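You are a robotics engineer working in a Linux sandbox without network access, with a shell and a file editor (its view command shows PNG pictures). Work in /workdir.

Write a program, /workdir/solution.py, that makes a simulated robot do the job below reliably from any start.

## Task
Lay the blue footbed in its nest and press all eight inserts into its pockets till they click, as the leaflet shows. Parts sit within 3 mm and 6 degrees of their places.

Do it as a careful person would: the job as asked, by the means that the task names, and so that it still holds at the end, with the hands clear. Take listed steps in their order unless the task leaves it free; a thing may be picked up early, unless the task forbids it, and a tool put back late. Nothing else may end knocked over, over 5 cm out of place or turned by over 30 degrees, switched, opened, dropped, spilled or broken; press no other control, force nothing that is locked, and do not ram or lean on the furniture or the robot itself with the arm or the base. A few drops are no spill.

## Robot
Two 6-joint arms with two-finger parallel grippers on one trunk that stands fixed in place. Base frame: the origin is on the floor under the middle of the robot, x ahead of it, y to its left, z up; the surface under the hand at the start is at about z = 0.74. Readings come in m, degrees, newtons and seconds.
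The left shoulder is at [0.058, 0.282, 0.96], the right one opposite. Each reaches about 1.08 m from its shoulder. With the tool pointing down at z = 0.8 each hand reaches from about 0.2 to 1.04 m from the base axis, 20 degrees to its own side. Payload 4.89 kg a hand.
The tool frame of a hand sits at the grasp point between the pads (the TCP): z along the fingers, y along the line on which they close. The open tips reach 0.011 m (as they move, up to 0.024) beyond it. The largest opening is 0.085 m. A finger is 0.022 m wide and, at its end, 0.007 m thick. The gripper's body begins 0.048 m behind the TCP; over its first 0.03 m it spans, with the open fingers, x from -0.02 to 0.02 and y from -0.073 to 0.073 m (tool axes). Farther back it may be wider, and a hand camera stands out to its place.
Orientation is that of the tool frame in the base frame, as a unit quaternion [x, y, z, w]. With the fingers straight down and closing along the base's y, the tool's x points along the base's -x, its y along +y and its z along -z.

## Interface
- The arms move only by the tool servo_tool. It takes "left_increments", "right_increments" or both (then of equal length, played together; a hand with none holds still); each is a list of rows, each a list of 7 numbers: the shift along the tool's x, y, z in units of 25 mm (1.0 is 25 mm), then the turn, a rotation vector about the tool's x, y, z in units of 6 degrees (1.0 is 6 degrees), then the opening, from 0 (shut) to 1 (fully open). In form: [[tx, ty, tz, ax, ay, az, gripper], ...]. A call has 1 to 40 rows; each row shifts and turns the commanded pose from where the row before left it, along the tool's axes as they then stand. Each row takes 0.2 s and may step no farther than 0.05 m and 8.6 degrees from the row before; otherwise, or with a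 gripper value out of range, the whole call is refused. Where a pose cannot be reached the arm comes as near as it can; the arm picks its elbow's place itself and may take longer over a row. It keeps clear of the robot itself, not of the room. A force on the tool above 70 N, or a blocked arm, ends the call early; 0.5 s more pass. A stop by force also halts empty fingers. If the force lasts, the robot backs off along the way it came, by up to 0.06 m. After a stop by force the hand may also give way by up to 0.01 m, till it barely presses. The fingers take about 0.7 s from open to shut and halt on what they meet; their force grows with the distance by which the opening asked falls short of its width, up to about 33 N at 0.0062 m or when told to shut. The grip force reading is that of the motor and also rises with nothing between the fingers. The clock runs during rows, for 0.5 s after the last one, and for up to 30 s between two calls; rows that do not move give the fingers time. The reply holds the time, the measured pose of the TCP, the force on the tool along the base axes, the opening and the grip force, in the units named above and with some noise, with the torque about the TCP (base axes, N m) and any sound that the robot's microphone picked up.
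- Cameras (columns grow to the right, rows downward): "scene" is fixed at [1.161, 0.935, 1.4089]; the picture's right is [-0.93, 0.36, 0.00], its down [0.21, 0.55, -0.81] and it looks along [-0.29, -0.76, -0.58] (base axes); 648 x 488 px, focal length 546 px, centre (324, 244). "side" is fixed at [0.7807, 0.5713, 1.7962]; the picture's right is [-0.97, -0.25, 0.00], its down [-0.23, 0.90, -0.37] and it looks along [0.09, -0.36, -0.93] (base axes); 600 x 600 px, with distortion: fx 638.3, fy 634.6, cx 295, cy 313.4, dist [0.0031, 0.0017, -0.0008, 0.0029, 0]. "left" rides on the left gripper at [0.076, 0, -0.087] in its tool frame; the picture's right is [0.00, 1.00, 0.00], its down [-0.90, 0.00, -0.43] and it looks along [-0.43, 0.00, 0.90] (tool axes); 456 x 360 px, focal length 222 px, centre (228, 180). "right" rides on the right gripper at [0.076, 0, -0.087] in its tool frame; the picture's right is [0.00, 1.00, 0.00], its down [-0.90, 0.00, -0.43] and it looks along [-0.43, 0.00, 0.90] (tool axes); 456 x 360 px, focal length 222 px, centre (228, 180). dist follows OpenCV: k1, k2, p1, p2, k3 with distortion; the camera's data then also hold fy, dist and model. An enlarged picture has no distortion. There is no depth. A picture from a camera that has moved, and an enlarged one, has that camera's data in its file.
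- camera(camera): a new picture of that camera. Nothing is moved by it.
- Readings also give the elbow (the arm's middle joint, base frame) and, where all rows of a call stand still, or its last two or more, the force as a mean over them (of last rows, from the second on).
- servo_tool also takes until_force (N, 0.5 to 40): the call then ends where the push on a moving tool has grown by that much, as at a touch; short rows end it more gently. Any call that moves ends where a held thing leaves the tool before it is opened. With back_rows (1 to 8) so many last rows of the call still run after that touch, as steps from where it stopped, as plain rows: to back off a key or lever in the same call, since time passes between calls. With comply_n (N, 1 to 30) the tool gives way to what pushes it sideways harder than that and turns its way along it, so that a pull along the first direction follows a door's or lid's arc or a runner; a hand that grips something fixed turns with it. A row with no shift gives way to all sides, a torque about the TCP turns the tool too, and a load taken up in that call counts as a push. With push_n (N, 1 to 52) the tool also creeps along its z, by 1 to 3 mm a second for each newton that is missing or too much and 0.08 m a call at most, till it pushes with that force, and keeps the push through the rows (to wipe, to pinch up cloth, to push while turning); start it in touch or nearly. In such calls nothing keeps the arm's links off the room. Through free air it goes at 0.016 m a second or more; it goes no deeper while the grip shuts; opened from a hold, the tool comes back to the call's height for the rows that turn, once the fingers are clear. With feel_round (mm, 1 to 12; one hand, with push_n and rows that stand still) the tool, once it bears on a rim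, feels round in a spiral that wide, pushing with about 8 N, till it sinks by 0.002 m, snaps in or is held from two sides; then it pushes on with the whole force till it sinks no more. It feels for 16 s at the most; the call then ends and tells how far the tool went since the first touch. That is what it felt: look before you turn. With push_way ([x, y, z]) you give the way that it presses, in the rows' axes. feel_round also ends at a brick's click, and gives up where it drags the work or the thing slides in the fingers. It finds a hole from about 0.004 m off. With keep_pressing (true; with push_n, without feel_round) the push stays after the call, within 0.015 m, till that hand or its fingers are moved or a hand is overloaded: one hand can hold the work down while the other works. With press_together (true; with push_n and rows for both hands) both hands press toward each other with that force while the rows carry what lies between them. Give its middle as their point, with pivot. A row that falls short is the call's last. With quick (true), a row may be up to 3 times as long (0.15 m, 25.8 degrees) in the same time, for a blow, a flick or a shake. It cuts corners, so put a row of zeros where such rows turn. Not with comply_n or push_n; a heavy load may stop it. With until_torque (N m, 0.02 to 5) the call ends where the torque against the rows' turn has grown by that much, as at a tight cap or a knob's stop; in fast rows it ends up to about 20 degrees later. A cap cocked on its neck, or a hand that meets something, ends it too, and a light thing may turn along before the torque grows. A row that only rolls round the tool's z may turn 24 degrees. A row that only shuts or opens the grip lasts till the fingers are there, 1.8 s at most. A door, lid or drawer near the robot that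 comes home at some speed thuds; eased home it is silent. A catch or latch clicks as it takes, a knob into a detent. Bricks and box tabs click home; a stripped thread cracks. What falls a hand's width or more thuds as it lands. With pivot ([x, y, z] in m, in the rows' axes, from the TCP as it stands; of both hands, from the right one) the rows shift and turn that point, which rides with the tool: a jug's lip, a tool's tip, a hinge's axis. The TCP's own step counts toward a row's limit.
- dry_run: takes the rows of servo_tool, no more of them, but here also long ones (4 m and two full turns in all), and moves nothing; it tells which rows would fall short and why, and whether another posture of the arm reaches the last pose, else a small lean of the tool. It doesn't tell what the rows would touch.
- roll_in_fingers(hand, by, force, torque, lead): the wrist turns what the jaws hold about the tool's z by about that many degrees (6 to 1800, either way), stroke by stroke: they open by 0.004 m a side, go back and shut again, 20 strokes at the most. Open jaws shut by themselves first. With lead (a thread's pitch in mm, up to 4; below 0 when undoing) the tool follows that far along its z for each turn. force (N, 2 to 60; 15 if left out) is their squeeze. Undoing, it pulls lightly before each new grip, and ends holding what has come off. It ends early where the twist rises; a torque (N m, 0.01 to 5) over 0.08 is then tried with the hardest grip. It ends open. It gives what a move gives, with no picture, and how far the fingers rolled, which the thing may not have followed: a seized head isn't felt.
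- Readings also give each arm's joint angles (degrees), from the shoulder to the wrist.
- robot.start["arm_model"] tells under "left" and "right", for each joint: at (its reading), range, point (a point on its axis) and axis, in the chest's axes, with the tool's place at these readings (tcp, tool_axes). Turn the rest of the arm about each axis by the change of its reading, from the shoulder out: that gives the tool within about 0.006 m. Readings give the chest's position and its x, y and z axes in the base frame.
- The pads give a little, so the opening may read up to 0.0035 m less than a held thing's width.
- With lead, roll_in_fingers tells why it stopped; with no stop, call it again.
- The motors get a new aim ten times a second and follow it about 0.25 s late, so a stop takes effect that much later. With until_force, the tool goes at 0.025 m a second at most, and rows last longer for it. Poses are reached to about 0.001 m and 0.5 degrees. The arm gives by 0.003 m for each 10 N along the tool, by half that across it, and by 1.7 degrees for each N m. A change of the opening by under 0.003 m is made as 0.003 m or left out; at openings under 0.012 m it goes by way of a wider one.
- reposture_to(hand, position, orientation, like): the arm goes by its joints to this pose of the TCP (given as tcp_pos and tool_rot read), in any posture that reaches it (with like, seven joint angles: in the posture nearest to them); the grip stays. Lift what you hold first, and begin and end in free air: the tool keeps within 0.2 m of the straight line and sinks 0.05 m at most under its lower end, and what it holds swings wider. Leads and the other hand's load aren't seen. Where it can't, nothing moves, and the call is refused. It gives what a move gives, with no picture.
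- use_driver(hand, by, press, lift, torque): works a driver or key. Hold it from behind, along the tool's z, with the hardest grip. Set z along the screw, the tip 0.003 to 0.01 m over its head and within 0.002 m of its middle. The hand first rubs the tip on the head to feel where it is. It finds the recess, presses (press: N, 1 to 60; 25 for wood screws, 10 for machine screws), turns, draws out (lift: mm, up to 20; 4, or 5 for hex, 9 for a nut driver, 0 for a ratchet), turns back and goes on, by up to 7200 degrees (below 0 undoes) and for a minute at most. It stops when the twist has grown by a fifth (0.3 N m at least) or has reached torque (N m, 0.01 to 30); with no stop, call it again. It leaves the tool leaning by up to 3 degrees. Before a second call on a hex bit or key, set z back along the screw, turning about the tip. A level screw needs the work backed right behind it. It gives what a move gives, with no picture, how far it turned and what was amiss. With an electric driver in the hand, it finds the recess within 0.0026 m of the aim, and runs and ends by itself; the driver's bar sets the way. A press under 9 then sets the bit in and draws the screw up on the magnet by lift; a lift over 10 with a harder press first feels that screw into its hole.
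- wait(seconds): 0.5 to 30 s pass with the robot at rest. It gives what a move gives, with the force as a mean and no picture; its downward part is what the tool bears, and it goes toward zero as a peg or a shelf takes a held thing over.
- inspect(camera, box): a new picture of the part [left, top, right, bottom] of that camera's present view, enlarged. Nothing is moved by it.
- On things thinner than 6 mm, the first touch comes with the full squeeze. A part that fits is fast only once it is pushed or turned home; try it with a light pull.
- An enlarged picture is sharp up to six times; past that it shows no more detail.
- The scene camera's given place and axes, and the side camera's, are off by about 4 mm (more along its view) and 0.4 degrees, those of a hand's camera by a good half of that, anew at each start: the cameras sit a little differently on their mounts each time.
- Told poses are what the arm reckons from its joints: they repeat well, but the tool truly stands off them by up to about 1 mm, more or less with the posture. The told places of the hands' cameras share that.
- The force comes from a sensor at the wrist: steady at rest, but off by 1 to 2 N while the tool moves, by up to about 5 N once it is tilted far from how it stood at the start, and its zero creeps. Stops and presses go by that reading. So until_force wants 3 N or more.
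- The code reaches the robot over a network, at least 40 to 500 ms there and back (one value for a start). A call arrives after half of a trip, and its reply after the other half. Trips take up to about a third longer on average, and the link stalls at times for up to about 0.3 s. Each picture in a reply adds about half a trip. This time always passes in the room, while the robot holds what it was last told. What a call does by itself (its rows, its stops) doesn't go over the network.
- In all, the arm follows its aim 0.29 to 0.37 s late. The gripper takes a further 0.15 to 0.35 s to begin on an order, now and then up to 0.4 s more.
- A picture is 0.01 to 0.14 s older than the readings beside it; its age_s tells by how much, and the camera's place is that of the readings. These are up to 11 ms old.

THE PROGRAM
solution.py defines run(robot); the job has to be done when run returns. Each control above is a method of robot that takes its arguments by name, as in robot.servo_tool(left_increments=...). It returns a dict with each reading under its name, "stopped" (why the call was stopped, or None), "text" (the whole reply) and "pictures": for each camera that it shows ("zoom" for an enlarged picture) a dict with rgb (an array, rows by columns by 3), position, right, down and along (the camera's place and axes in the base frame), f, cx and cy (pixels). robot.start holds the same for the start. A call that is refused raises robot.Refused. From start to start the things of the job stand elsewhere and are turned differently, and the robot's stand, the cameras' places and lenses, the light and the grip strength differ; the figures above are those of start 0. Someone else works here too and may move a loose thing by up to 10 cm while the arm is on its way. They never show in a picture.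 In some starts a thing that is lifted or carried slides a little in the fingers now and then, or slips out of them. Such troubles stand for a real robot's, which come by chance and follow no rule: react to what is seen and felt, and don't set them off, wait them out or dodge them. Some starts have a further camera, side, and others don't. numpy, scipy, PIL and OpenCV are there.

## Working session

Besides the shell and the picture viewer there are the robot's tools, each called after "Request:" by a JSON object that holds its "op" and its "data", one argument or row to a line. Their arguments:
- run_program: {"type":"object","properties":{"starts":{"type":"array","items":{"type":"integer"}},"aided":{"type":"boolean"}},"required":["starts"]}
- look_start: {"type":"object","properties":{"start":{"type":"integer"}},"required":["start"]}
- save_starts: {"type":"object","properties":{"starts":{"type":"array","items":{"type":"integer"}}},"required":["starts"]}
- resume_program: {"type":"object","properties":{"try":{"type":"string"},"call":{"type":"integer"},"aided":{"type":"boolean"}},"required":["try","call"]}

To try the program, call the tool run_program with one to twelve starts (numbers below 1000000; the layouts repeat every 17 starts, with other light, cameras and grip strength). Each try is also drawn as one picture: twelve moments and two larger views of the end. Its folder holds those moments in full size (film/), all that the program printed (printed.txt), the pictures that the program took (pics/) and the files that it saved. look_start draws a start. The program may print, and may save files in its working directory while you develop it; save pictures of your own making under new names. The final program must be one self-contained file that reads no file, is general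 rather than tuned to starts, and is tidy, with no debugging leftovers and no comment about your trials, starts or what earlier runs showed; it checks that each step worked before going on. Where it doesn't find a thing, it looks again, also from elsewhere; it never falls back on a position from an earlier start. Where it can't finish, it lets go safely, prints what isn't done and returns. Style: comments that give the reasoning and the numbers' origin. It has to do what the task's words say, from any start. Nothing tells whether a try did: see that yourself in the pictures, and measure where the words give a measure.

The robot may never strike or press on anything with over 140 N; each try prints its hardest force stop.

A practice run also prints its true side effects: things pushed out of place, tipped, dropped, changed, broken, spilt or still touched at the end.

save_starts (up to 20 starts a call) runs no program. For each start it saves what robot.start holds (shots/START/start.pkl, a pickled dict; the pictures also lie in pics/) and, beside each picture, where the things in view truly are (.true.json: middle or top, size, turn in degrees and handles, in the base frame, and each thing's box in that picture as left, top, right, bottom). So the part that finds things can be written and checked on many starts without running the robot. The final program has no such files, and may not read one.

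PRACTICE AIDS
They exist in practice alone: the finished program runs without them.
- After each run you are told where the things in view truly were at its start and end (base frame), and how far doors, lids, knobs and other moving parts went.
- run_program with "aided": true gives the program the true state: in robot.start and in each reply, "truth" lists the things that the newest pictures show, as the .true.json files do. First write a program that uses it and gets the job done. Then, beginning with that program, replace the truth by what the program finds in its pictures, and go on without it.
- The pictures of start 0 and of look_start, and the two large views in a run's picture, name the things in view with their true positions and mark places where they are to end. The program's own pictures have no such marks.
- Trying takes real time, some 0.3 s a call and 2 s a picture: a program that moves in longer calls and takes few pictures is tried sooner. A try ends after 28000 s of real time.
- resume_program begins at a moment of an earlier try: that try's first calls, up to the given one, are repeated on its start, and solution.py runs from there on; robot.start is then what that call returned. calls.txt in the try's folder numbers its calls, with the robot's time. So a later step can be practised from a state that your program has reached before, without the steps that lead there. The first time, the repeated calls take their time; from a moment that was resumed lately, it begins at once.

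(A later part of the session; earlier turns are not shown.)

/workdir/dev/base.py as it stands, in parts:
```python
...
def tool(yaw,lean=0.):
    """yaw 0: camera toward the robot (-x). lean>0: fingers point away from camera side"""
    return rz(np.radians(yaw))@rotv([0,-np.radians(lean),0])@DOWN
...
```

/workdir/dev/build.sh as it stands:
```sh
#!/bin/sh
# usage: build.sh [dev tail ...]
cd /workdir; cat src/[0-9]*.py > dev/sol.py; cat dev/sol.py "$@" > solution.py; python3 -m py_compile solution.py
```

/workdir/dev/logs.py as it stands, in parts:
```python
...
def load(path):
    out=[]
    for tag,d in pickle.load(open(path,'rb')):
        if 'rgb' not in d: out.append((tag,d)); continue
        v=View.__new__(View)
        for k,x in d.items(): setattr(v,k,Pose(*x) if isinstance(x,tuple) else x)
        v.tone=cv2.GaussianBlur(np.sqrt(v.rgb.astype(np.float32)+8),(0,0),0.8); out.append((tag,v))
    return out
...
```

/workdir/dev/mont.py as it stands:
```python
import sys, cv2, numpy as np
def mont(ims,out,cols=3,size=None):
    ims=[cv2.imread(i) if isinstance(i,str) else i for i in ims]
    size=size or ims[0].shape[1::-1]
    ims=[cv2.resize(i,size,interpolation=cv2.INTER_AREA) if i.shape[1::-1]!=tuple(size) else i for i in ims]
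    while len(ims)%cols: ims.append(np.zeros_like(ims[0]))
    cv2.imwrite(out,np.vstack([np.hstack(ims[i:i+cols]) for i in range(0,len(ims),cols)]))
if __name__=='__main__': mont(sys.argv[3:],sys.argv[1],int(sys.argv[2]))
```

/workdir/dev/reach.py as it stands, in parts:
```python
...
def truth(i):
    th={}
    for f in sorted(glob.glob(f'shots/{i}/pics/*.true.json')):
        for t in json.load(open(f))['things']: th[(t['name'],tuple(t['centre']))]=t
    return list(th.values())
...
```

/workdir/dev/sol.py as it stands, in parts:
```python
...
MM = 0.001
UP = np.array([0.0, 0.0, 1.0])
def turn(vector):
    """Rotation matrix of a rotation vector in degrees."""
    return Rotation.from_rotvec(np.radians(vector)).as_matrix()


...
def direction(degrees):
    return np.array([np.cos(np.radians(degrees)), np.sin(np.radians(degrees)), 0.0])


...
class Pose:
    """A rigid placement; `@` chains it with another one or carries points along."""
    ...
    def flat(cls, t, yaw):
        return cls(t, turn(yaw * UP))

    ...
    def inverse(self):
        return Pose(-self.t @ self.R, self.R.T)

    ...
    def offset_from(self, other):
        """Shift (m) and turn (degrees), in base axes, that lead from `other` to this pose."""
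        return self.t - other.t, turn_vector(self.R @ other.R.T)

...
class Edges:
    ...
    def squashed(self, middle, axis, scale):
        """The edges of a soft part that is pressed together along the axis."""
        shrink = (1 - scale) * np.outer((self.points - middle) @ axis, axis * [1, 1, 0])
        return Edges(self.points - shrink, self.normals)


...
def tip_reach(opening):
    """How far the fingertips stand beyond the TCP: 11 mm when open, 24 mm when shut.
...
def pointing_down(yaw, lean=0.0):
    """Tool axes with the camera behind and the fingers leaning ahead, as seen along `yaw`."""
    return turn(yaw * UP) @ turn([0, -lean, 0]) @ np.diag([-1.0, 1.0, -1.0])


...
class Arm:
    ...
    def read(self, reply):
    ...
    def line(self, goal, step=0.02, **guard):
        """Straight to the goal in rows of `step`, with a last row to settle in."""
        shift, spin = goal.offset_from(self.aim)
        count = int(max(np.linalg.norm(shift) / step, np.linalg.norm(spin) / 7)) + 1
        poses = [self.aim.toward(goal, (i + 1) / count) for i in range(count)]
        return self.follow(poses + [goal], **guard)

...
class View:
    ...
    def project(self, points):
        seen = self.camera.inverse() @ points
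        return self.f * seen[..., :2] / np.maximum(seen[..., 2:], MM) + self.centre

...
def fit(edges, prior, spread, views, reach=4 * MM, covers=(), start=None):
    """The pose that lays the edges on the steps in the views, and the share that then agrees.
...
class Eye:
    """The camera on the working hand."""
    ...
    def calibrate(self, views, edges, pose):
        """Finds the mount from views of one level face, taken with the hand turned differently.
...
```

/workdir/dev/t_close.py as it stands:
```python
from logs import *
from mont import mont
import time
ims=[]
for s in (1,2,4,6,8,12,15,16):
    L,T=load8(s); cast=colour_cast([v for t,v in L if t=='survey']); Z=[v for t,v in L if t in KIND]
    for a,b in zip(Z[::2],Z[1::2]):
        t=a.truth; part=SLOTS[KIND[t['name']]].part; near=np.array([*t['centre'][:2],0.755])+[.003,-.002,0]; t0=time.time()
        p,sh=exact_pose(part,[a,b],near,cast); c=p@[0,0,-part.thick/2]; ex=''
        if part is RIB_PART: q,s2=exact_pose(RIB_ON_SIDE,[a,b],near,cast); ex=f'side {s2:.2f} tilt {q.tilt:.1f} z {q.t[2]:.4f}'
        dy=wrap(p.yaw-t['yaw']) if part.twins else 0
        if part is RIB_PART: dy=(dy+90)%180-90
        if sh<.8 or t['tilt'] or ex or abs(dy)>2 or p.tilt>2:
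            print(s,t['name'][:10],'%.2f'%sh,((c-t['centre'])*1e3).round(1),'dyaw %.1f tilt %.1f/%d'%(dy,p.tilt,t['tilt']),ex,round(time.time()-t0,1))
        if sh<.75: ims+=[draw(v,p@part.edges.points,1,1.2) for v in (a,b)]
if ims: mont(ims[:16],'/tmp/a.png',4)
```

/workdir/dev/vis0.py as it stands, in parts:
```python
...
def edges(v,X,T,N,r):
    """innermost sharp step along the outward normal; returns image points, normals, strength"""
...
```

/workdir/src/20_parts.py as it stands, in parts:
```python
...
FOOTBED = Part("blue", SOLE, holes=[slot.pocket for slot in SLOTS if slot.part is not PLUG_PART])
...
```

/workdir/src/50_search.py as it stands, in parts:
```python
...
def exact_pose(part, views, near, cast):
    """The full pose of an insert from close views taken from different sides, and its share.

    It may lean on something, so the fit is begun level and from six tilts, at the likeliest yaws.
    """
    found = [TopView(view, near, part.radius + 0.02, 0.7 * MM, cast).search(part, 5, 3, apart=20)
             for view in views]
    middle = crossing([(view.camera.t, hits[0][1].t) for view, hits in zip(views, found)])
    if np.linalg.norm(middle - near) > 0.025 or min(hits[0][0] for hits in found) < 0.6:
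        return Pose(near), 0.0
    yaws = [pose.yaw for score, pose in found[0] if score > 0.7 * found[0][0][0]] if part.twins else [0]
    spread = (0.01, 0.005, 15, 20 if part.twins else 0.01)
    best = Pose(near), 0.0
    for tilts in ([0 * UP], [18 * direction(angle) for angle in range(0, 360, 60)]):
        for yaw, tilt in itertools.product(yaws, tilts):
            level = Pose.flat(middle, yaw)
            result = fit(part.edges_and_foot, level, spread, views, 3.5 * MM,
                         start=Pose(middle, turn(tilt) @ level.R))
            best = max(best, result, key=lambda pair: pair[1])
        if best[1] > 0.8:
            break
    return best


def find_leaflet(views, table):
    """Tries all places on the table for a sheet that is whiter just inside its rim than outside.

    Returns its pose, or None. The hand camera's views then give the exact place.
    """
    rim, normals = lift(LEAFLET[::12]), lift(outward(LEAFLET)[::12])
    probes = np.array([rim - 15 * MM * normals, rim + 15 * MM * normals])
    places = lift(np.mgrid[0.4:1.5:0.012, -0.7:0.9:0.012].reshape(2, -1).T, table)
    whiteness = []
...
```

View /tmp/a.png

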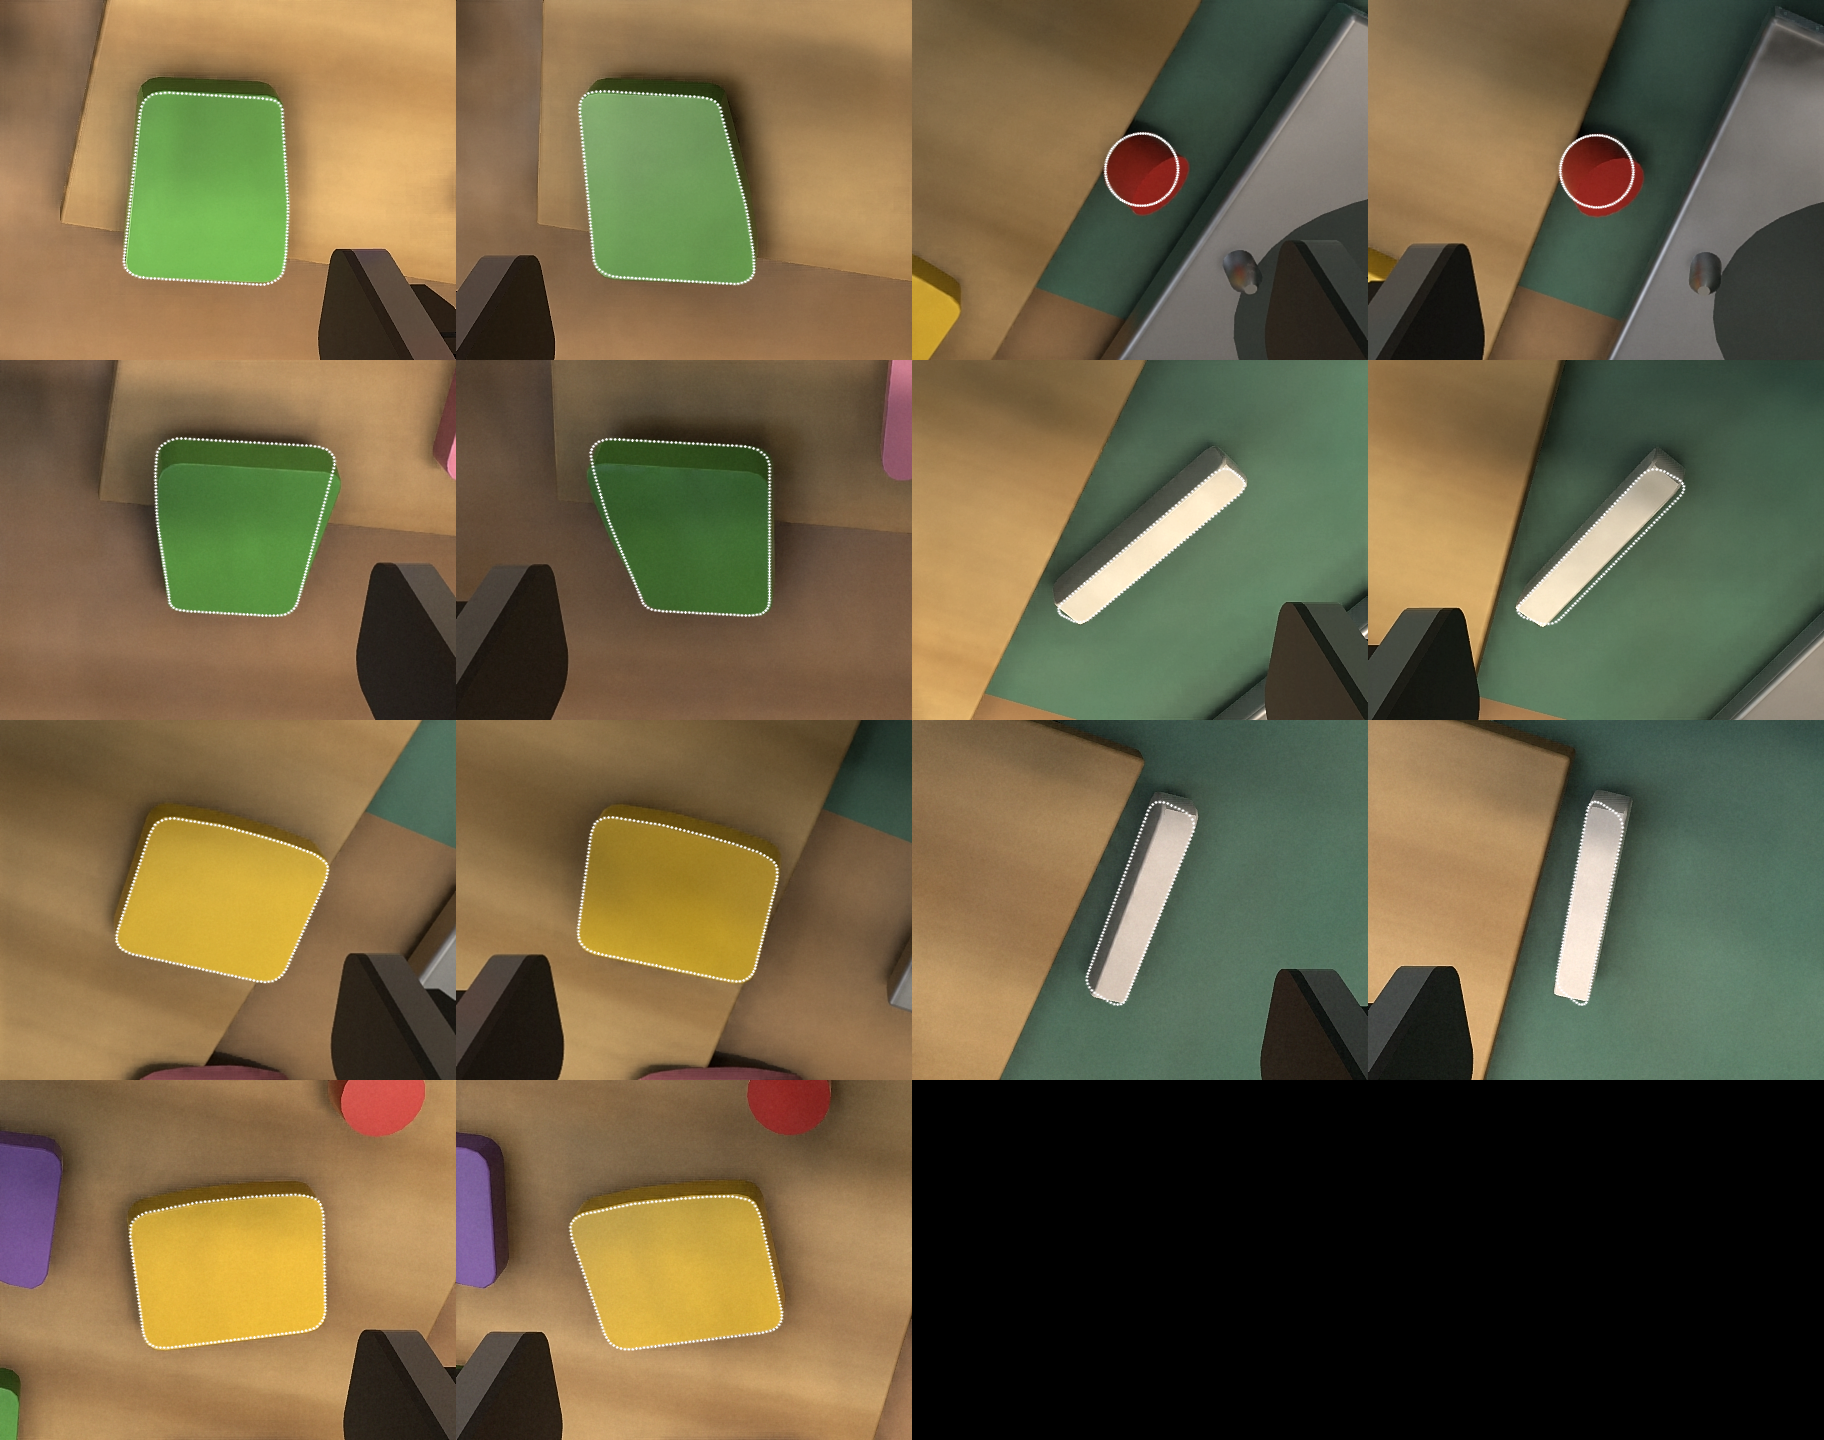

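```bash
cd /workdir; python3 - <<'E'
p='/workdir/src/50_search.py'; s=open(p).read()
a=s.index('    spread = (0.01, 0.005, 15, 20'); b=s.index('def find_leaflet')
s=s[:a]+'''    spread = (0.01, 0.005, 15, 20 if part.twins else 0.1)
    best = Pose(near), 0.0
    for slope in (0, 18, 36, 60, 90) if part is PLUG_PART else (0, 18):
        sides = range(0, 360, 45) if slope else [0]
        # The match may have caught the top face, or the whole body with its side wall.
        for yaw, side, height in itertools.product(yaws, sides, (0, part.thick / 2)):
            start = Pose(middle, turn(slope * direction(side)) @ turn(yaw * UP)) @ Pose(height * UP)
            if all((view.camera.t - start.t) @ start.R[:, 2] > 0.03 for view in views):
                result = fit(part.edges_and_foot, start, spread, views, 3.5 * MM)
                best = max(best, result, key=lambda pair: pair[1])
        if best[1] > 0.8:
            break
    return best


'''+s[b:]
s=s.replace("It may lean on something, so the fit is begun level and from six tilts, at the likeliest yaws.","It may lean on something, so the fit is begun level and then tilted, at the likeliest yaws.")
open(p,'w').write(s)
E
dev/build.sh; cd dev; python3 t_close.py | sed 's/np.float64//g; s/array//g' | grep -v "arch rib.*/0 "; python3 - <<'E'
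import sys; sys.path.insert(0,'/workdir/dev')
import os; os.chdir('/workdir')
from reach import truth
for i in range(17): print(i,[(t['name'][:9],t['tilt']) for t in truth(i) if t.get('tilt')])
E
```

```text
1 arch rib 0.81 [ 1.9 -4.8 -3. ] dyaw 0.4 tilt 11.9/12 side 0.55 tilt 15.2 z 0.7515 1.6
1 green ball 0.70 [ 0.3 -4.7 -2. ] dyaw -0.7 tilt 1.3/0  2.5
1 yellow bal 0.75 [ 0.2 -4.5 -1.2] dyaw 0.3 tilt 1.0/0  2.3
1 purple toe 0.77 [ 0.2 -5.1 -1.9] dyaw 0.1 tilt 0.3/0  1.4
2 arch rib 0.88 [3.3 0.7 1.8] dyaw 0.5 tilt 14.4/13 side 0.58 tilt 12.5 z 0.7572 1.3
2 green ball 0.80 [2.5 0.3 2.2] dyaw 0.1 tilt 10.6/11  3.2
4 arch rib 0.85 [-1.5  0.7  0.6] dyaw -0.2 tilt 17.3/20 side 0.50 tilt 18.8 z 0.7567 3.2
4 heel plug 0.88 [-1.6  1.2  1.4] dyaw 0.0 tilt 35.5/35  0.1
6 green ball 0.83 [-0.9  0.8 -1.1] dyaw 0.1 tilt 16.5/17  3.5
8 arch rib 0.52 [ 0.4 -0.4  0.3] dyaw -0.1 tilt 20.5/90 side 0.74 tilt 1.4 z 0.7528 2.2
12 arch rib 0.93 [ 2.7  1.1 -1.2] dyaw -0.1 tilt 11.9/11 side 0.57 tilt 14.0 z 0.7537 1.6
12 green ball 0.78 [1.6 0.6 0.1] dyaw 0.4 tilt 0.9/0  2.4
12 yellow bal 0.90 [ 2.6  1.2 -1. ] dyaw 0.1 tilt 12.5/13  1.0
15 arch rib 0.91 [-1.  -2.  -5.2] dyaw 0.3 tilt 14.8/15 side 0.56 tilt 18.7 z 0.7492 1.3
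15 green ball 0.79 [-1.4 -1.2 -3.2] dyaw 0.1 tilt 12.3/13  2.8
15 yellow bal 0.71 [-1.2 -1.8 -3.4] dyaw 0.5 tilt 0.2/0  1.9
15 pink toe c 0.81 [-1.6 -2.5 -4.2] dyaw 0.5 tilt 15.1/15  0.8
16 arch rib 0.51 [ 1.  -0.1  0.5] dyaw -0.1 tilt 37.2/90 side 0.69 tilt 3.4 z 0.7533 1.8
16 arch rib 0.95 [-1.1 -1.1  1.1] dyaw -0.2 tilt 15.5/15 side 0.51 tilt 21.5 z 0.7620 1.9
16 yellow bal 0.67 [-0.4 -1.5  1.5] dyaw 0.0 tilt 0.5/0  2.6
0 []
1 [('arch rib', 12)]
2 [('arch rib', 13), ('green bal', 11)]
3 [('arch rib', 19), ('yellow ba', 16)]
4 [('arch rib', 20), ('heel plug', 35)]
5 [('arch rib', 14), ('green bal', 12)]
6 [('green bal', 17)]
7 []
8 [('arch rib', 90)]
9 [('arch rib', 16)]
10 [('pink toe ', 18)]
11 [('pink toe ', 17)]
12 [('arch rib', 11), ('yellow ba', 13)]
13 [('arch rib', 14)]
14 [('heel ring', 13), ('arch rib', 17)]
15 [('arch rib', 15), ('green bal', 13), ('pink toe ', 15)]
16 [('arch rib', 90), ('arch rib', 15)]
```

```bash
cd /workdir; cat >> dev/logs.py <<'E'
E
cat > /tmp/k.py <<'E'
import sys; sys.path.insert(0,'/workdir/dev')
from logs import *
from mont import mont
L=load('/workdir/runs/009_start0/log.pkl'); D={t:v for t,v in L}
cal=[v for t,v in L if t=='cal']; e=Eye.__new__(Eye); n,m=e.calibrate(cal,NEST_MARK.edges,Pose.flat([.911,.235,.7525],100))
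ims=[]
for v in cal:
    g=np.mgrid[-80:80:.25,-170:170:.25][::-1].transpose(1,2,0)*MM; P=n@np.dstack([g,0*g[...,0]])
    im=cv2.remap(v.rgb[...,::-1].copy(),np.float32(v.project(P)),None,cv2.INTER_CUBIC); ims.append(im.astype(float))
im=np.clip(np.hstack([np.vstack([ims[0],ims[2]])[::2,::2],ims[1]])*1.6,0,255).astype('uint8'); im=np.clip(ims[1]*1.6,0,255).astype('uint8')
for x in range(-160,170,20): cv2.line(im,((x+170)*4,0),((x+170)*4,640),(255,255,255),1); cv2.putText(im,str(x),((x+170)*4,12),0,.4,(0,255,255))
for y in range(-60,80,20): cv2.line(im,(0,(y+80)*4),(1360,(y+80)*4),(255,255,255),1); cv2.putText(im,str(y),(0,(y+80)*4),0,.4,(0,255,255))
cv2.imwrite('/tmp/a.png',im)
v=D['held2']; g=Pose([-0.02,0.0,-0.006+tip_reach(0.074)+0.0034],pointing_down(-7)); held=g.inverse()
for sc in (1,.85,.8,.77,.75,.73,.7):
    p,sh=fit(FOOTBED.edges.squashed(g.t,g.R[:,1],sc),v.tool@held,(.003,.001,3,3),[v],3*MM); s,r=p.offset_from(v.tool@held); print(sc,round(sh,2),s@v.tool.R*1e3,r@v.tool.R)
v=D['held']; bed=Pose.flat([1.1261,.4057,.7646],-48.93); g=bed.inverse()@Pose([1.0627,.5165,.7878],v.tool.R); held=g.inverse(); c=bed.inverse()@(bed@[-.0981,.0103,0]+[0,.0295,0])
for sc in (1,.97,.95,.92,.9,.85,.8,.7):
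    p,sh=fit(FOOTBED.edges.squashed(c,g.R[:,1],sc),v.tool@held,(.003,.002,5,5),[v],5*MM); s,r=p.offset_from(v.tool@held); print(sc,round(sh,2),s*1e3,r)
E
python3 /tmp/k.py
```

```text
1 0.19 [-0.17 -2.97  0.18] [5.2  1.17 2.79]
0.85 0.56 [-0.25 -0.38  1.35] [-23.05   1.97  -0.87]
0.8 0.59 [-0.3  -0.34  1.31] [-17.92   1.76  -0.91]
0.77 0.59 [-0.32  0.05  0.19] [-14.73   0.25  -1.7 ]
0.75 0.63 [-0.33  0.    0.93] [-11.94   0.33  -1.73]
0.73 0.76 [-0.71 -0.38  3.27] [-1.4  -0.48 -1.24]
0.7 0.89 [-0.47 -0.15  1.  ] [-0.47  0.72 -1.32]
1 0.38 [-5.97  1.57 -1.44] [-3.59  7.46 -0.08]
0.97 0.32 [-0.61  0.23 -1.61] [-3.65  4.43 -1.01]
0.95 0.32 [-2.25 -0.87 -0.53] [-3.57  4.03 -1.63]
0.92 0.26 [-6.9   2.71 -1.65] [-2.73  8.05  0.3 ]
0.9 0.29 [-6.12  0.17 -1.75] [-2.66  6.33 -0.76]
0.85 0.42 [5.65 1.89 1.69] [-5.97  3.31  0.84]
0.8 0.58 [11.75  4.8   1.91] [ 2.36 -8.94  1.67]
0.7 0.6 [-0.83 10.65 -0.81] [ 8.49 -3.75  5.17]
```

View /tmp/a.png

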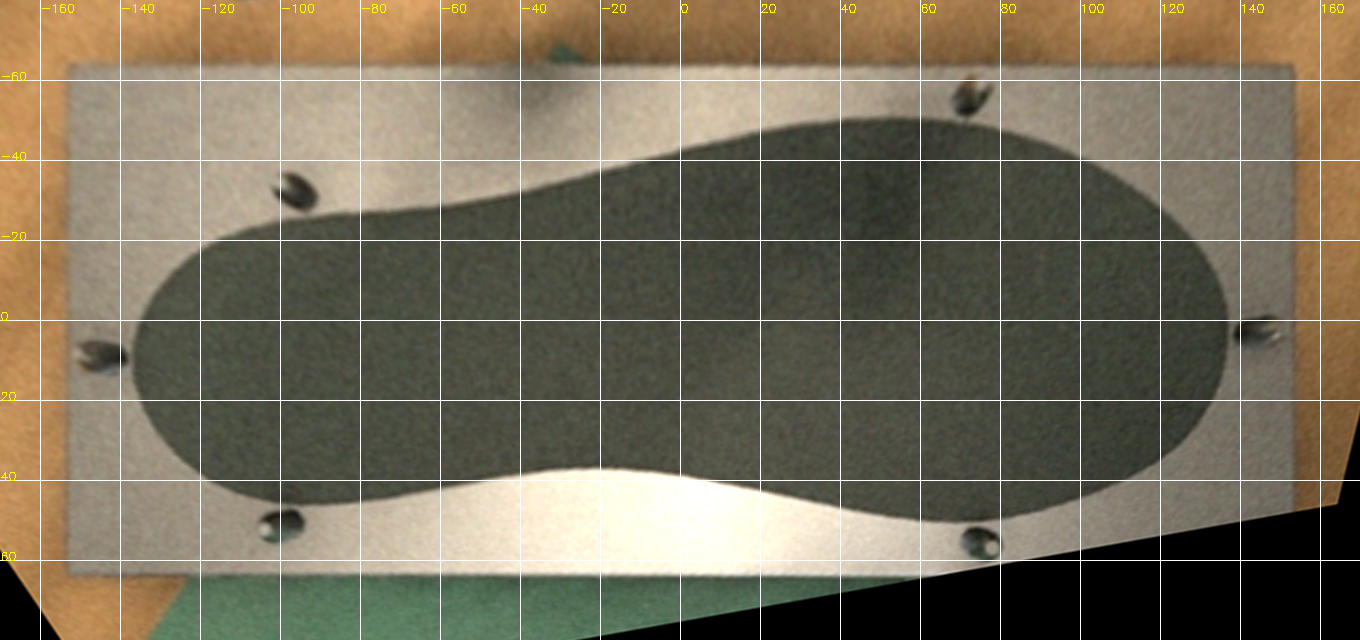

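```bash
cd /workdir && ls -la . dev src && cat dev/build.sh && cat src/00_head.py src/10_geometry.py src/20_parts.py
```

```text
.:
total 76
drwxr-xr-x  9 agent agent  4096 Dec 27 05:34 .
drwxr-xr-x 22 root  root   4096 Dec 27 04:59 ..
drwxr-xr-x  2 agent agent  4096 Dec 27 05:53 __pycache__
drwxr-xr-x  2 agent agent  4096 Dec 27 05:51 dev
-rw-r--r--  1 agent agent   649 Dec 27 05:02 lsstarts.py
drwxr-xr-x  2 agent agent  4096 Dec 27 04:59 pics
drwxr-xr-x 17 agent agent  4096 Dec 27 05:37 runs
drwxr-xr-x 39 agent agent  4096 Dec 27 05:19 shots
-rw-r--r--  1 agent agent 34671 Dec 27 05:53 solution.py
drwxr-xr-x  2 agent agent  4096 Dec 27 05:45 src
drwxr-xr-x  3 agent agent  4096 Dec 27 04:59 start0

dev:
total 188
drwxr-xr-x 2 agent agent  4096 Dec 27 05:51 .
drwxr-xr-x 9 agent agent  4096 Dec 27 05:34 ..
-rw-r--r-- 1 agent agent  3191 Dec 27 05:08 base.py
-rw-r--r-- 1 agent agent   617 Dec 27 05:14 bed0.pkl
-rw-r--r-- 1 agent agent  5853 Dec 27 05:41 bed1.pkl
-rw-r--r-- 1 agent agent  1531 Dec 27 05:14 bedfit.py
-rw-r--r-- 1 agent agent  2358 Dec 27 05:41 bedfit2.py
-rwxr-xr-x 1 agent agent   157 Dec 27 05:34 build.sh
-rw-r--r-- 1 agent agent  4481 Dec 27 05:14 bundle.py
-rw-r--r-- 1 agent agent  2212 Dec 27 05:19 colstat.py
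-rw-r--r-- 1 agent agent   859 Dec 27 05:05 e1.py
-rw-r--r-- 1 agent agent  1309 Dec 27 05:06 e2.py
-rw-r--r-- 1 agent agent  1692 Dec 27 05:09 e3.py
-rw-r--r-- 1 agent agent  1180 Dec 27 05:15 e4.py
-rw-r--r-- 1 agent agent  1132 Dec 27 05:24 e5.py
-rw-r--r-- 1 agent agent  1256 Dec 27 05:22 gen_shapes.py
-rw-r--r-- 1 agent agent  1145 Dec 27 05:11 init_shapes.py
-rw-r--r-- 1 agent agent  1345 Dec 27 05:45 logs.py
-rw-r--r-- 1 agent agent  4514 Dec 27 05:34 m1.py
-rw-r--r-- 1 agent agent  4691 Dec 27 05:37 m2.py
-rw-r--r-- 1 agent agent   858 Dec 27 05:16 maps.py
-rw-r--r-- 1 agent agent   499 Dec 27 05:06 mont.py
-rw-r--r-- 1 agent agent  1254 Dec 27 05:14 reach.py
-rw-r--r-- 1 agent agent 23795 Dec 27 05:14 shapes0.pkl
-rw-r--r-- 1 agent agent   482 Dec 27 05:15 show.py
-rw-r--r-- 1 agent agent 34671 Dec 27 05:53 sol.py
-rw-r--r-- 1 agent agent   984 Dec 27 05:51 t_close.py
-rw-r--r-- 1 agent agent   537 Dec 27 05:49 t_leaf.py
-rw-r--r-- 1 agent agent  1060 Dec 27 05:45 t_survey.py
-rw-r--r-- 1 agent agent  2089 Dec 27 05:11 vis0.py

src:
total 60
drwxr-xr-x 2 agent agent  4096 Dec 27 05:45 .
drwxr-xr-x 9 agent agent  4096 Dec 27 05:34 ..
-rw-r--r-- 1 agent agent   219 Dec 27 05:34 00_head.py
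-rw-r--r-- 1 agent agent  4327 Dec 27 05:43 10_geometry.py
-rw-r--r-- 1 agent agent  5768 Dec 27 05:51 20_parts.py
-rw-r--r-- 1 agent agent  4707 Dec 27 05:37 30_arm.py
-rw-r--r-- 1 agent agent 10412 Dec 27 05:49 40_vision.py
-rw-r--r-- 1 agent agent  9238 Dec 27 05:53 50_search.py
#!/bin/sh
# usage: build.sh [dev tail ...]
cd /workdir; cat src/[0-9]*.py > dev/sol.py; cat dev/sol.py "$@" > solution.py; python3 -m py_compile solution.py
"""Lay the blue footbed in its nest and press the eight inserts into its pockets."""
import itertools

import cv2
import numpy as np
from scipy.optimize import least_squares
from scipy.spatial.transform import Rotation

# ---------------------------------------------------------------------------------- geometry
MM = 0.001
UP = np.array([0.0, 0.0, 1.0])


def turn(vector):
    """Rotation matrix of a rotation vector in degrees."""
    return Rotation.from_rotvec(np.radians(vector)).as_matrix()


def turn_vector(matrix):
    """Rotation vector, in degrees, of a rotation matrix."""
    return np.degrees(Rotation.from_matrix(matrix).as_rotvec())


def heading(vector):
    return np.degrees(np.arctan2(vector[1], vector[0]))


def direction(degrees):
    return np.array([np.cos(np.radians(degrees)), np.sin(np.radians(degrees)), 0.0])


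def wrap(degrees):
    return (degrees + 180) % 360 - 180


def lift(points, z=0.0):
    """Plane points as points in space."""
    return np.column_stack([points, np.full(len(points), z)])


class Pose:
    """A rigid placement; `@` chains it with another one or carries points along."""

    def __init__(self, t=(0, 0, 0), R=np.eye(3)):
        self.t, self.R = np.array(t, float), np.array(R, float)

    @classmethod
    def flat(cls, t, yaw):
        return cls(t, turn(yaw * UP))

    def __matmul__(self, other):
        if isinstance(other, Pose):
            return Pose(self @ other.t, self.R @ other.R)
        return np.asarray(other) @ self.R.T + self.t

    def inverse(self):
        return Pose(-self.t @ self.R, self.R.T)

    def shifted(self, shift):
        return Pose(self.t + shift, self.R)

    def raised(self, height):
        return self.shifted(height * UP)

    def at_height(self, z):
        return self.raised(z - self.t[2])

    def offset_from(self, other):
        """Shift (m) and turn (degrees), in base axes, that lead from `other` to this pose."""
        return self.t - other.t, turn_vector(self.R @ other.R.T)

    def toward(self, other, share):
        shift, spin = other.offset_from(self)
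        return Pose(self.t + share * shift, turn(share * spin) @ self.R)

    @property
    def yaw(self):
        return heading(self.R[:, 0])

    @property
    def tilt(self):
        """Degrees by which the z axis is off the vertical, whether it points up or down."""
        return np.degrees(np.arccos(min(1.0, abs(self.R[2, 2]))))


def resample(polygon, step):
    """Evenly spaced points round a closed polygon, counter-clockwise."""
    if cv2.contourArea(np.float32(polygon), True) < 0:
        polygon = polygon[::-1]
    closed = np.vstack([polygon, polygon[:1]])
    way = np.r_[0, np.cumsum(np.linalg.norm(np.diff(closed, axis=0), axis=1))]
    at = np.linspace(0, way[-1], int(round(way[-1] / step)), endpoint=False)
    return np.column_stack([np.interp(at, way, closed[:, i]) for i in (0, 1)])


def outward(outline):
    """Outward normals of a counter-clockwise outline."""
    along = np.roll(outline, -1, 0) - np.roll(outline, 1, 0)
    along /= np.linalg.norm(along, axis=1, keepdims=True)
    return np.column_stack([along[:, 1], -along[:, 0]])


def traced(text, step=MM):
    """An outline from corner points written as "x,y x,y ..." in millimetres."""
    return resample(MM * np.array([pair.split(",") for pair in text.split()], float), step)


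def circle(diameter):
    angles = np.linspace(0, 2 * np.pi, 96, endpoint=False)
    return diameter / 2 * np.column_stack([np.cos(angles), np.sin(angles)])


def rectangle(length, width, step=MM):
    return resample(np.array([[-1, -1], [1, -1], [1, 1], [-1, 1]]) * [length / 2, width / 2], step)


class Edges:
    """Points on the edges of a top face (z = 0), with normals that point away from the face.

    Points below it mark the foot of the side wall.
    """

    def __init__(self, points, normals):
        self.points, self.normals = points, normals

    @classmethod
    def of(cls, outline, holes=(), foot=None):
        loops = [(outline, 1, 0.0)] + [(hole, -1, 0.0) for hole in holes]
        if foot:
            loops.append((outline, 1, -foot))
        return cls(np.vstack([lift(loop, z) for loop, _, z in loops]),
                   np.vstack([lift(sign * outward(loop)) for loop, sign, _ in loops]))

    def squashed(self, middle, axis, scale):
        """The edges of a soft part that is pressed together along the axis."""
        shrink = (1 - scale) * np.outer((self.points - middle) @ axis, axis * [1, 1, 0])
        return Edges(self.points - shrink, self.normals)


# ------------------------------------------------------------------------------------- parts
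# Outlines were traced in enlarged hand-camera pictures. A thing's frame has its origin in the
# middle of its top face, z up and x toward the toe.
SOLE = traced("""
    137.5,1.5 137.2,5.5 136.2,11.5 134.5,17.2 132.8,20.9 130.8,24.3 128.4,27.5 125.7,30.5
    121.0,34.3 116.0,37.6 110.7,40.3 103.3,43.5 97.7,45.5 90.0,47.9 86.1,48.8 76.3,50.6
    72.3,50.9 60.3,50.4 52.3,49.4 44.4,48.0 15.0,41.9 1.2,39.3 -8.8,38.1 -18.8,37.4 -28.8,37.6
    -38.8,38.7 -50.7,40.6 -72.4,44.6 -82.3,46.0 -88.3,46.4 -96.3,46.5 -102.3,45.6 -106.2,44.8
    -110.1,43.7 -115.6,41.3 -119.1,39.3 -122.3,37.0 -126.8,33.0 -130.7,28.4 -132.9,25.0
    -134.8,21.5 -136.8,15.8 -137.1,13.8 -137.5,9.7 -137.4,7.7 -137.0,5.7 -135.3,-0.1 -132.5,-5.4
    -128.9,-10.2 -124.6,-14.4 -119.8,-18.0 -114.5,-20.8 -108.9,-23.0 -101.2,-25.0 -93.3,-26.3
    -65.3,-28.4 -57.3,-29.3 -51.3,-30.2 -33.7,-34.0 3.2,-43.7 18.8,-47.2 26.7,-48.7 34.7,-49.8
    40.6,-50.4 48.6,-50.9 54.6,-50.9 60.6,-50.7 70.6,-49.8 74.6,-49.2 84.3,-46.8 90.0,-45.0
    101.3,-40.8 104.8,-38.9 113.3,-33.5 119.8,-28.7 125.7,-23.4 129.6,-18.8 133.0,-13.8
    134.8,-10.2 136.7,-4.5 137.1,-2.5""", 2 * MM)
RIB = traced("""
    -27.9,2.4 -27.9,-2.4 -27.6,-3.7 -26.9,-4.9 -25.7,-5.7 -24.4,-5.95 24.4,-5.95 25.7,-5.7
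    26.9,-4.9 27.6,-3.7 27.9,-2.4 27.9,2.4 27.6,3.7 26.9,4.9 25.7,5.7 24.4,5.95 -24.4,5.95
    -25.7,5.7 -26.9,4.9 -27.6,3.7""")
GREEN = traced("""
    26.0,18.6 24.9,19.9 24.2,20.3 23.4,20.7 22.6,20.9 21.8,20.9 18.5,20.8 16.1,20.6 5.6,19.2
    1.6,18.5 -21.4,13.1 -23.9,12.6 -24.6,12.4 -25.3,11.9 -25.9,11.4 -26.3,10.7 -26.6,9.9
    -26.8,8.3 -26.9,6.6 -26.9,-14.5 -26.7,-16.2 -26.4,-17.8 -26.1,-18.5 -25.6,-19.2 -25.0,-19.7
    -24.4,-20.2 -23.6,-20.5 -22.9,-20.7 -21.2,-20.9 21.9,-20.9 23.5,-20.5 24.2,-20.2 24.8,-19.7
    25.9,-18.5 26.2,-17.9 26.7,-16.3 26.9,-14.7 26.9,16.3 26.7,17.1""")
YELLOW = traced("""
    -21.5,18.4 -22.0,17.7 -22.4,17.0 -22.6,16.2 -22.9,14.7 -22.9,-11.9 -22.7,-13.5 -22.3,-15.1
    -22.0,-15.9 -21.5,-16.6 -20.9,-17.1 -18.6,-18.1 -17.0,-18.6 -11.4,-19.3 -5.8,-19.7 6.3,-20.1
    18.4,-19.2 20.0,-18.7 20.7,-18.3 21.9,-17.2 22.3,-16.5 22.5,-15.7 22.9,-13.3 22.9,14.1
    22.7,15.7 22.3,17.2 21.9,17.9 20.8,19.0 20.1,19.4 19.4,19.7 17.8,20.0 17.0,20.1 -17.0,20.1
    -18.6,19.9 -19.4,19.8 -20.2,19.4 -20.9,19.0""")
PURPLE = traced("""
    -21.4,16.6 -21.8,15.9 -22.0,15.1 -22.2,13.5 -22.2,-12.9 -22.0,-14.5 -21.8,-15.3 -21.4,-16.0
    -20.3,-17.2 -19.6,-17.7 -18.8,-18.0 -18.0,-18.2 -16.4,-18.4 16.5,-18.4 18.1,-18.3 19.7,-17.8
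    20.4,-17.4 21.4,-16.2 22.0,-14.7 22.3,-13.1 22.3,-3.2 21.9,-1.7 21.3,-0.2 20.9,0.5 20.4,1.1
    14.2,6.6 12.8,7.4 7.0,10.6 -12.2,17.7 -13.8,18.0 -17.9,18.4 -18.7,18.4 -19.5,18.2 -20.2,17.7""")
PINK = traced("""
    -21.7,-16.5 -20.7,-17.8 -20.2,-18.4 -19.6,-18.8 -18.8,-19.1 -18.0,-19.2 -16.4,-19.0
    -14.1,-18.4 -4.2,-14.6 0.9,-12.1 4.3,-10.0 13.7,-3.6 19.1,1.2 20.7,3.0 21.1,3.7 22.2,5.9
    22.4,6.7 22.4,7.5 21.9,14.8 21.6,16.4 21.2,17.1 20.8,17.7 20.1,18.2 19.4,18.6 18.6,18.8
    17.0,19.1 -16.2,19.2 -17.9,19.0 -18.7,18.9 -20.2,18.2 -20.8,17.7 -21.8,16.4 -22.1,15.7
    -22.3,14.9 -22.4,13.3 -22.4,-13.4 -22.2,-15.0""")


class Part:
    """A prism: the outline of its top face and its thickness.

    `twins` are the turns about z, in degrees, that leave it the same; None if it is round.
    """

    def __init__(self, colour, outline, thick=9 * MM, holes=(), twins=(0,), sharp_foot=True):
        self.colour, self.outline, self.thick, self.twins = colour, outline, thick, twins
        self.holes = holes
        self.edges = Edges.of(outline, holes)
        self.edges_and_foot = Edges.of(outline, holes, thick * sharp_foot)
        self.radius = np.linalg.norm(outline, axis=1).max()
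        self.corners = np.vstack([lift(outline[::2]), lift(outline[::2], -thick)])


class Slot:
    """An insert and the place of its middle in the footbed (mm)."""

    def __init__(self, name, part, x, y):
        self.name, self.part = name, part
        self.place = Pose([x * MM, y * MM, part.thick - POCKET_DEPTH])
        self.pocket = part.outline + PLAY * outward(part.outline) + self.place.t[:2]


POCKET_DEPTH = 6 * MM   # the blue layer; it lies on a 3 mm base
PLAY = 0.6 * MM         # between an insert and its pocket, on each side
RING_PART = Part("orange", circle(40.8 * MM), holes=[circle(19.2 * MM)], twins=None)
PLUG_PART = Part("red", circle(18 * MM), thick=12 * MM, twins=None, sharp_foot=False)
RIB_PART = Part("white", RIB, twins=(0, 180))
RIB_ON_SIDE = Part("white", rectangle(55 * MM, 9 * MM), thick=11.9 * MM, twins=(0, 180))
SLOTS = [  # in the order of the leaflet
    Slot("heel ring", RING_PART, -98.1, 10.3),
    Slot("heel plug", PLUG_PART, -98.1, 10.3),
    Slot("first arch rib", RIB_PART, -36.1, 11.7),
    Slot("second arch rib", RIB_PART, -36.1, -7.4),
    Slot("yellow ball cushion", Part("yellow", YELLOW), 49.0, -24.2),
    Slot("green ball cushion", Part("green", GREEN), 44.9, 23.2),
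    Slot("pink toe cushion", Part("pink", PINK), 101.5, -20.5),
    Slot("purple toe cushion", Part("purple", PURPLE), 101.4, 23.4),
]
FOOTBED = Part("blue", SOLE, holes=[slot.pocket for slot in SLOTS if slot.part is not PLUG_PART])
NEST_MARK = Part("not blue", SOLE - 0.3 * MM * outward(SOLE))   # the dark sole printed on the nest
BOARD = Part("not blue", rectangle(0.17, 0.25, 4 * MM), thick=8 * MM, twins=(0, 180))

# The leaflet is an A3 sheet that leans back by 28 degrees. Its frame lies in the sheet, in the
# middle of the lower edge, with y up the sheet.
LEAFLET_WIDTH, LEAFLET_HEIGHT = 0.42, 0.297
LEAFLET_LEAN = Pose(R=turn([90 - 28, 0, 0]))
LEAFLET = rectangle(LEAFLET_WIDTH, LEAFLET_HEIGHT, 4 * MM) + [0, LEAFLET_HEIGHT / 2]
```

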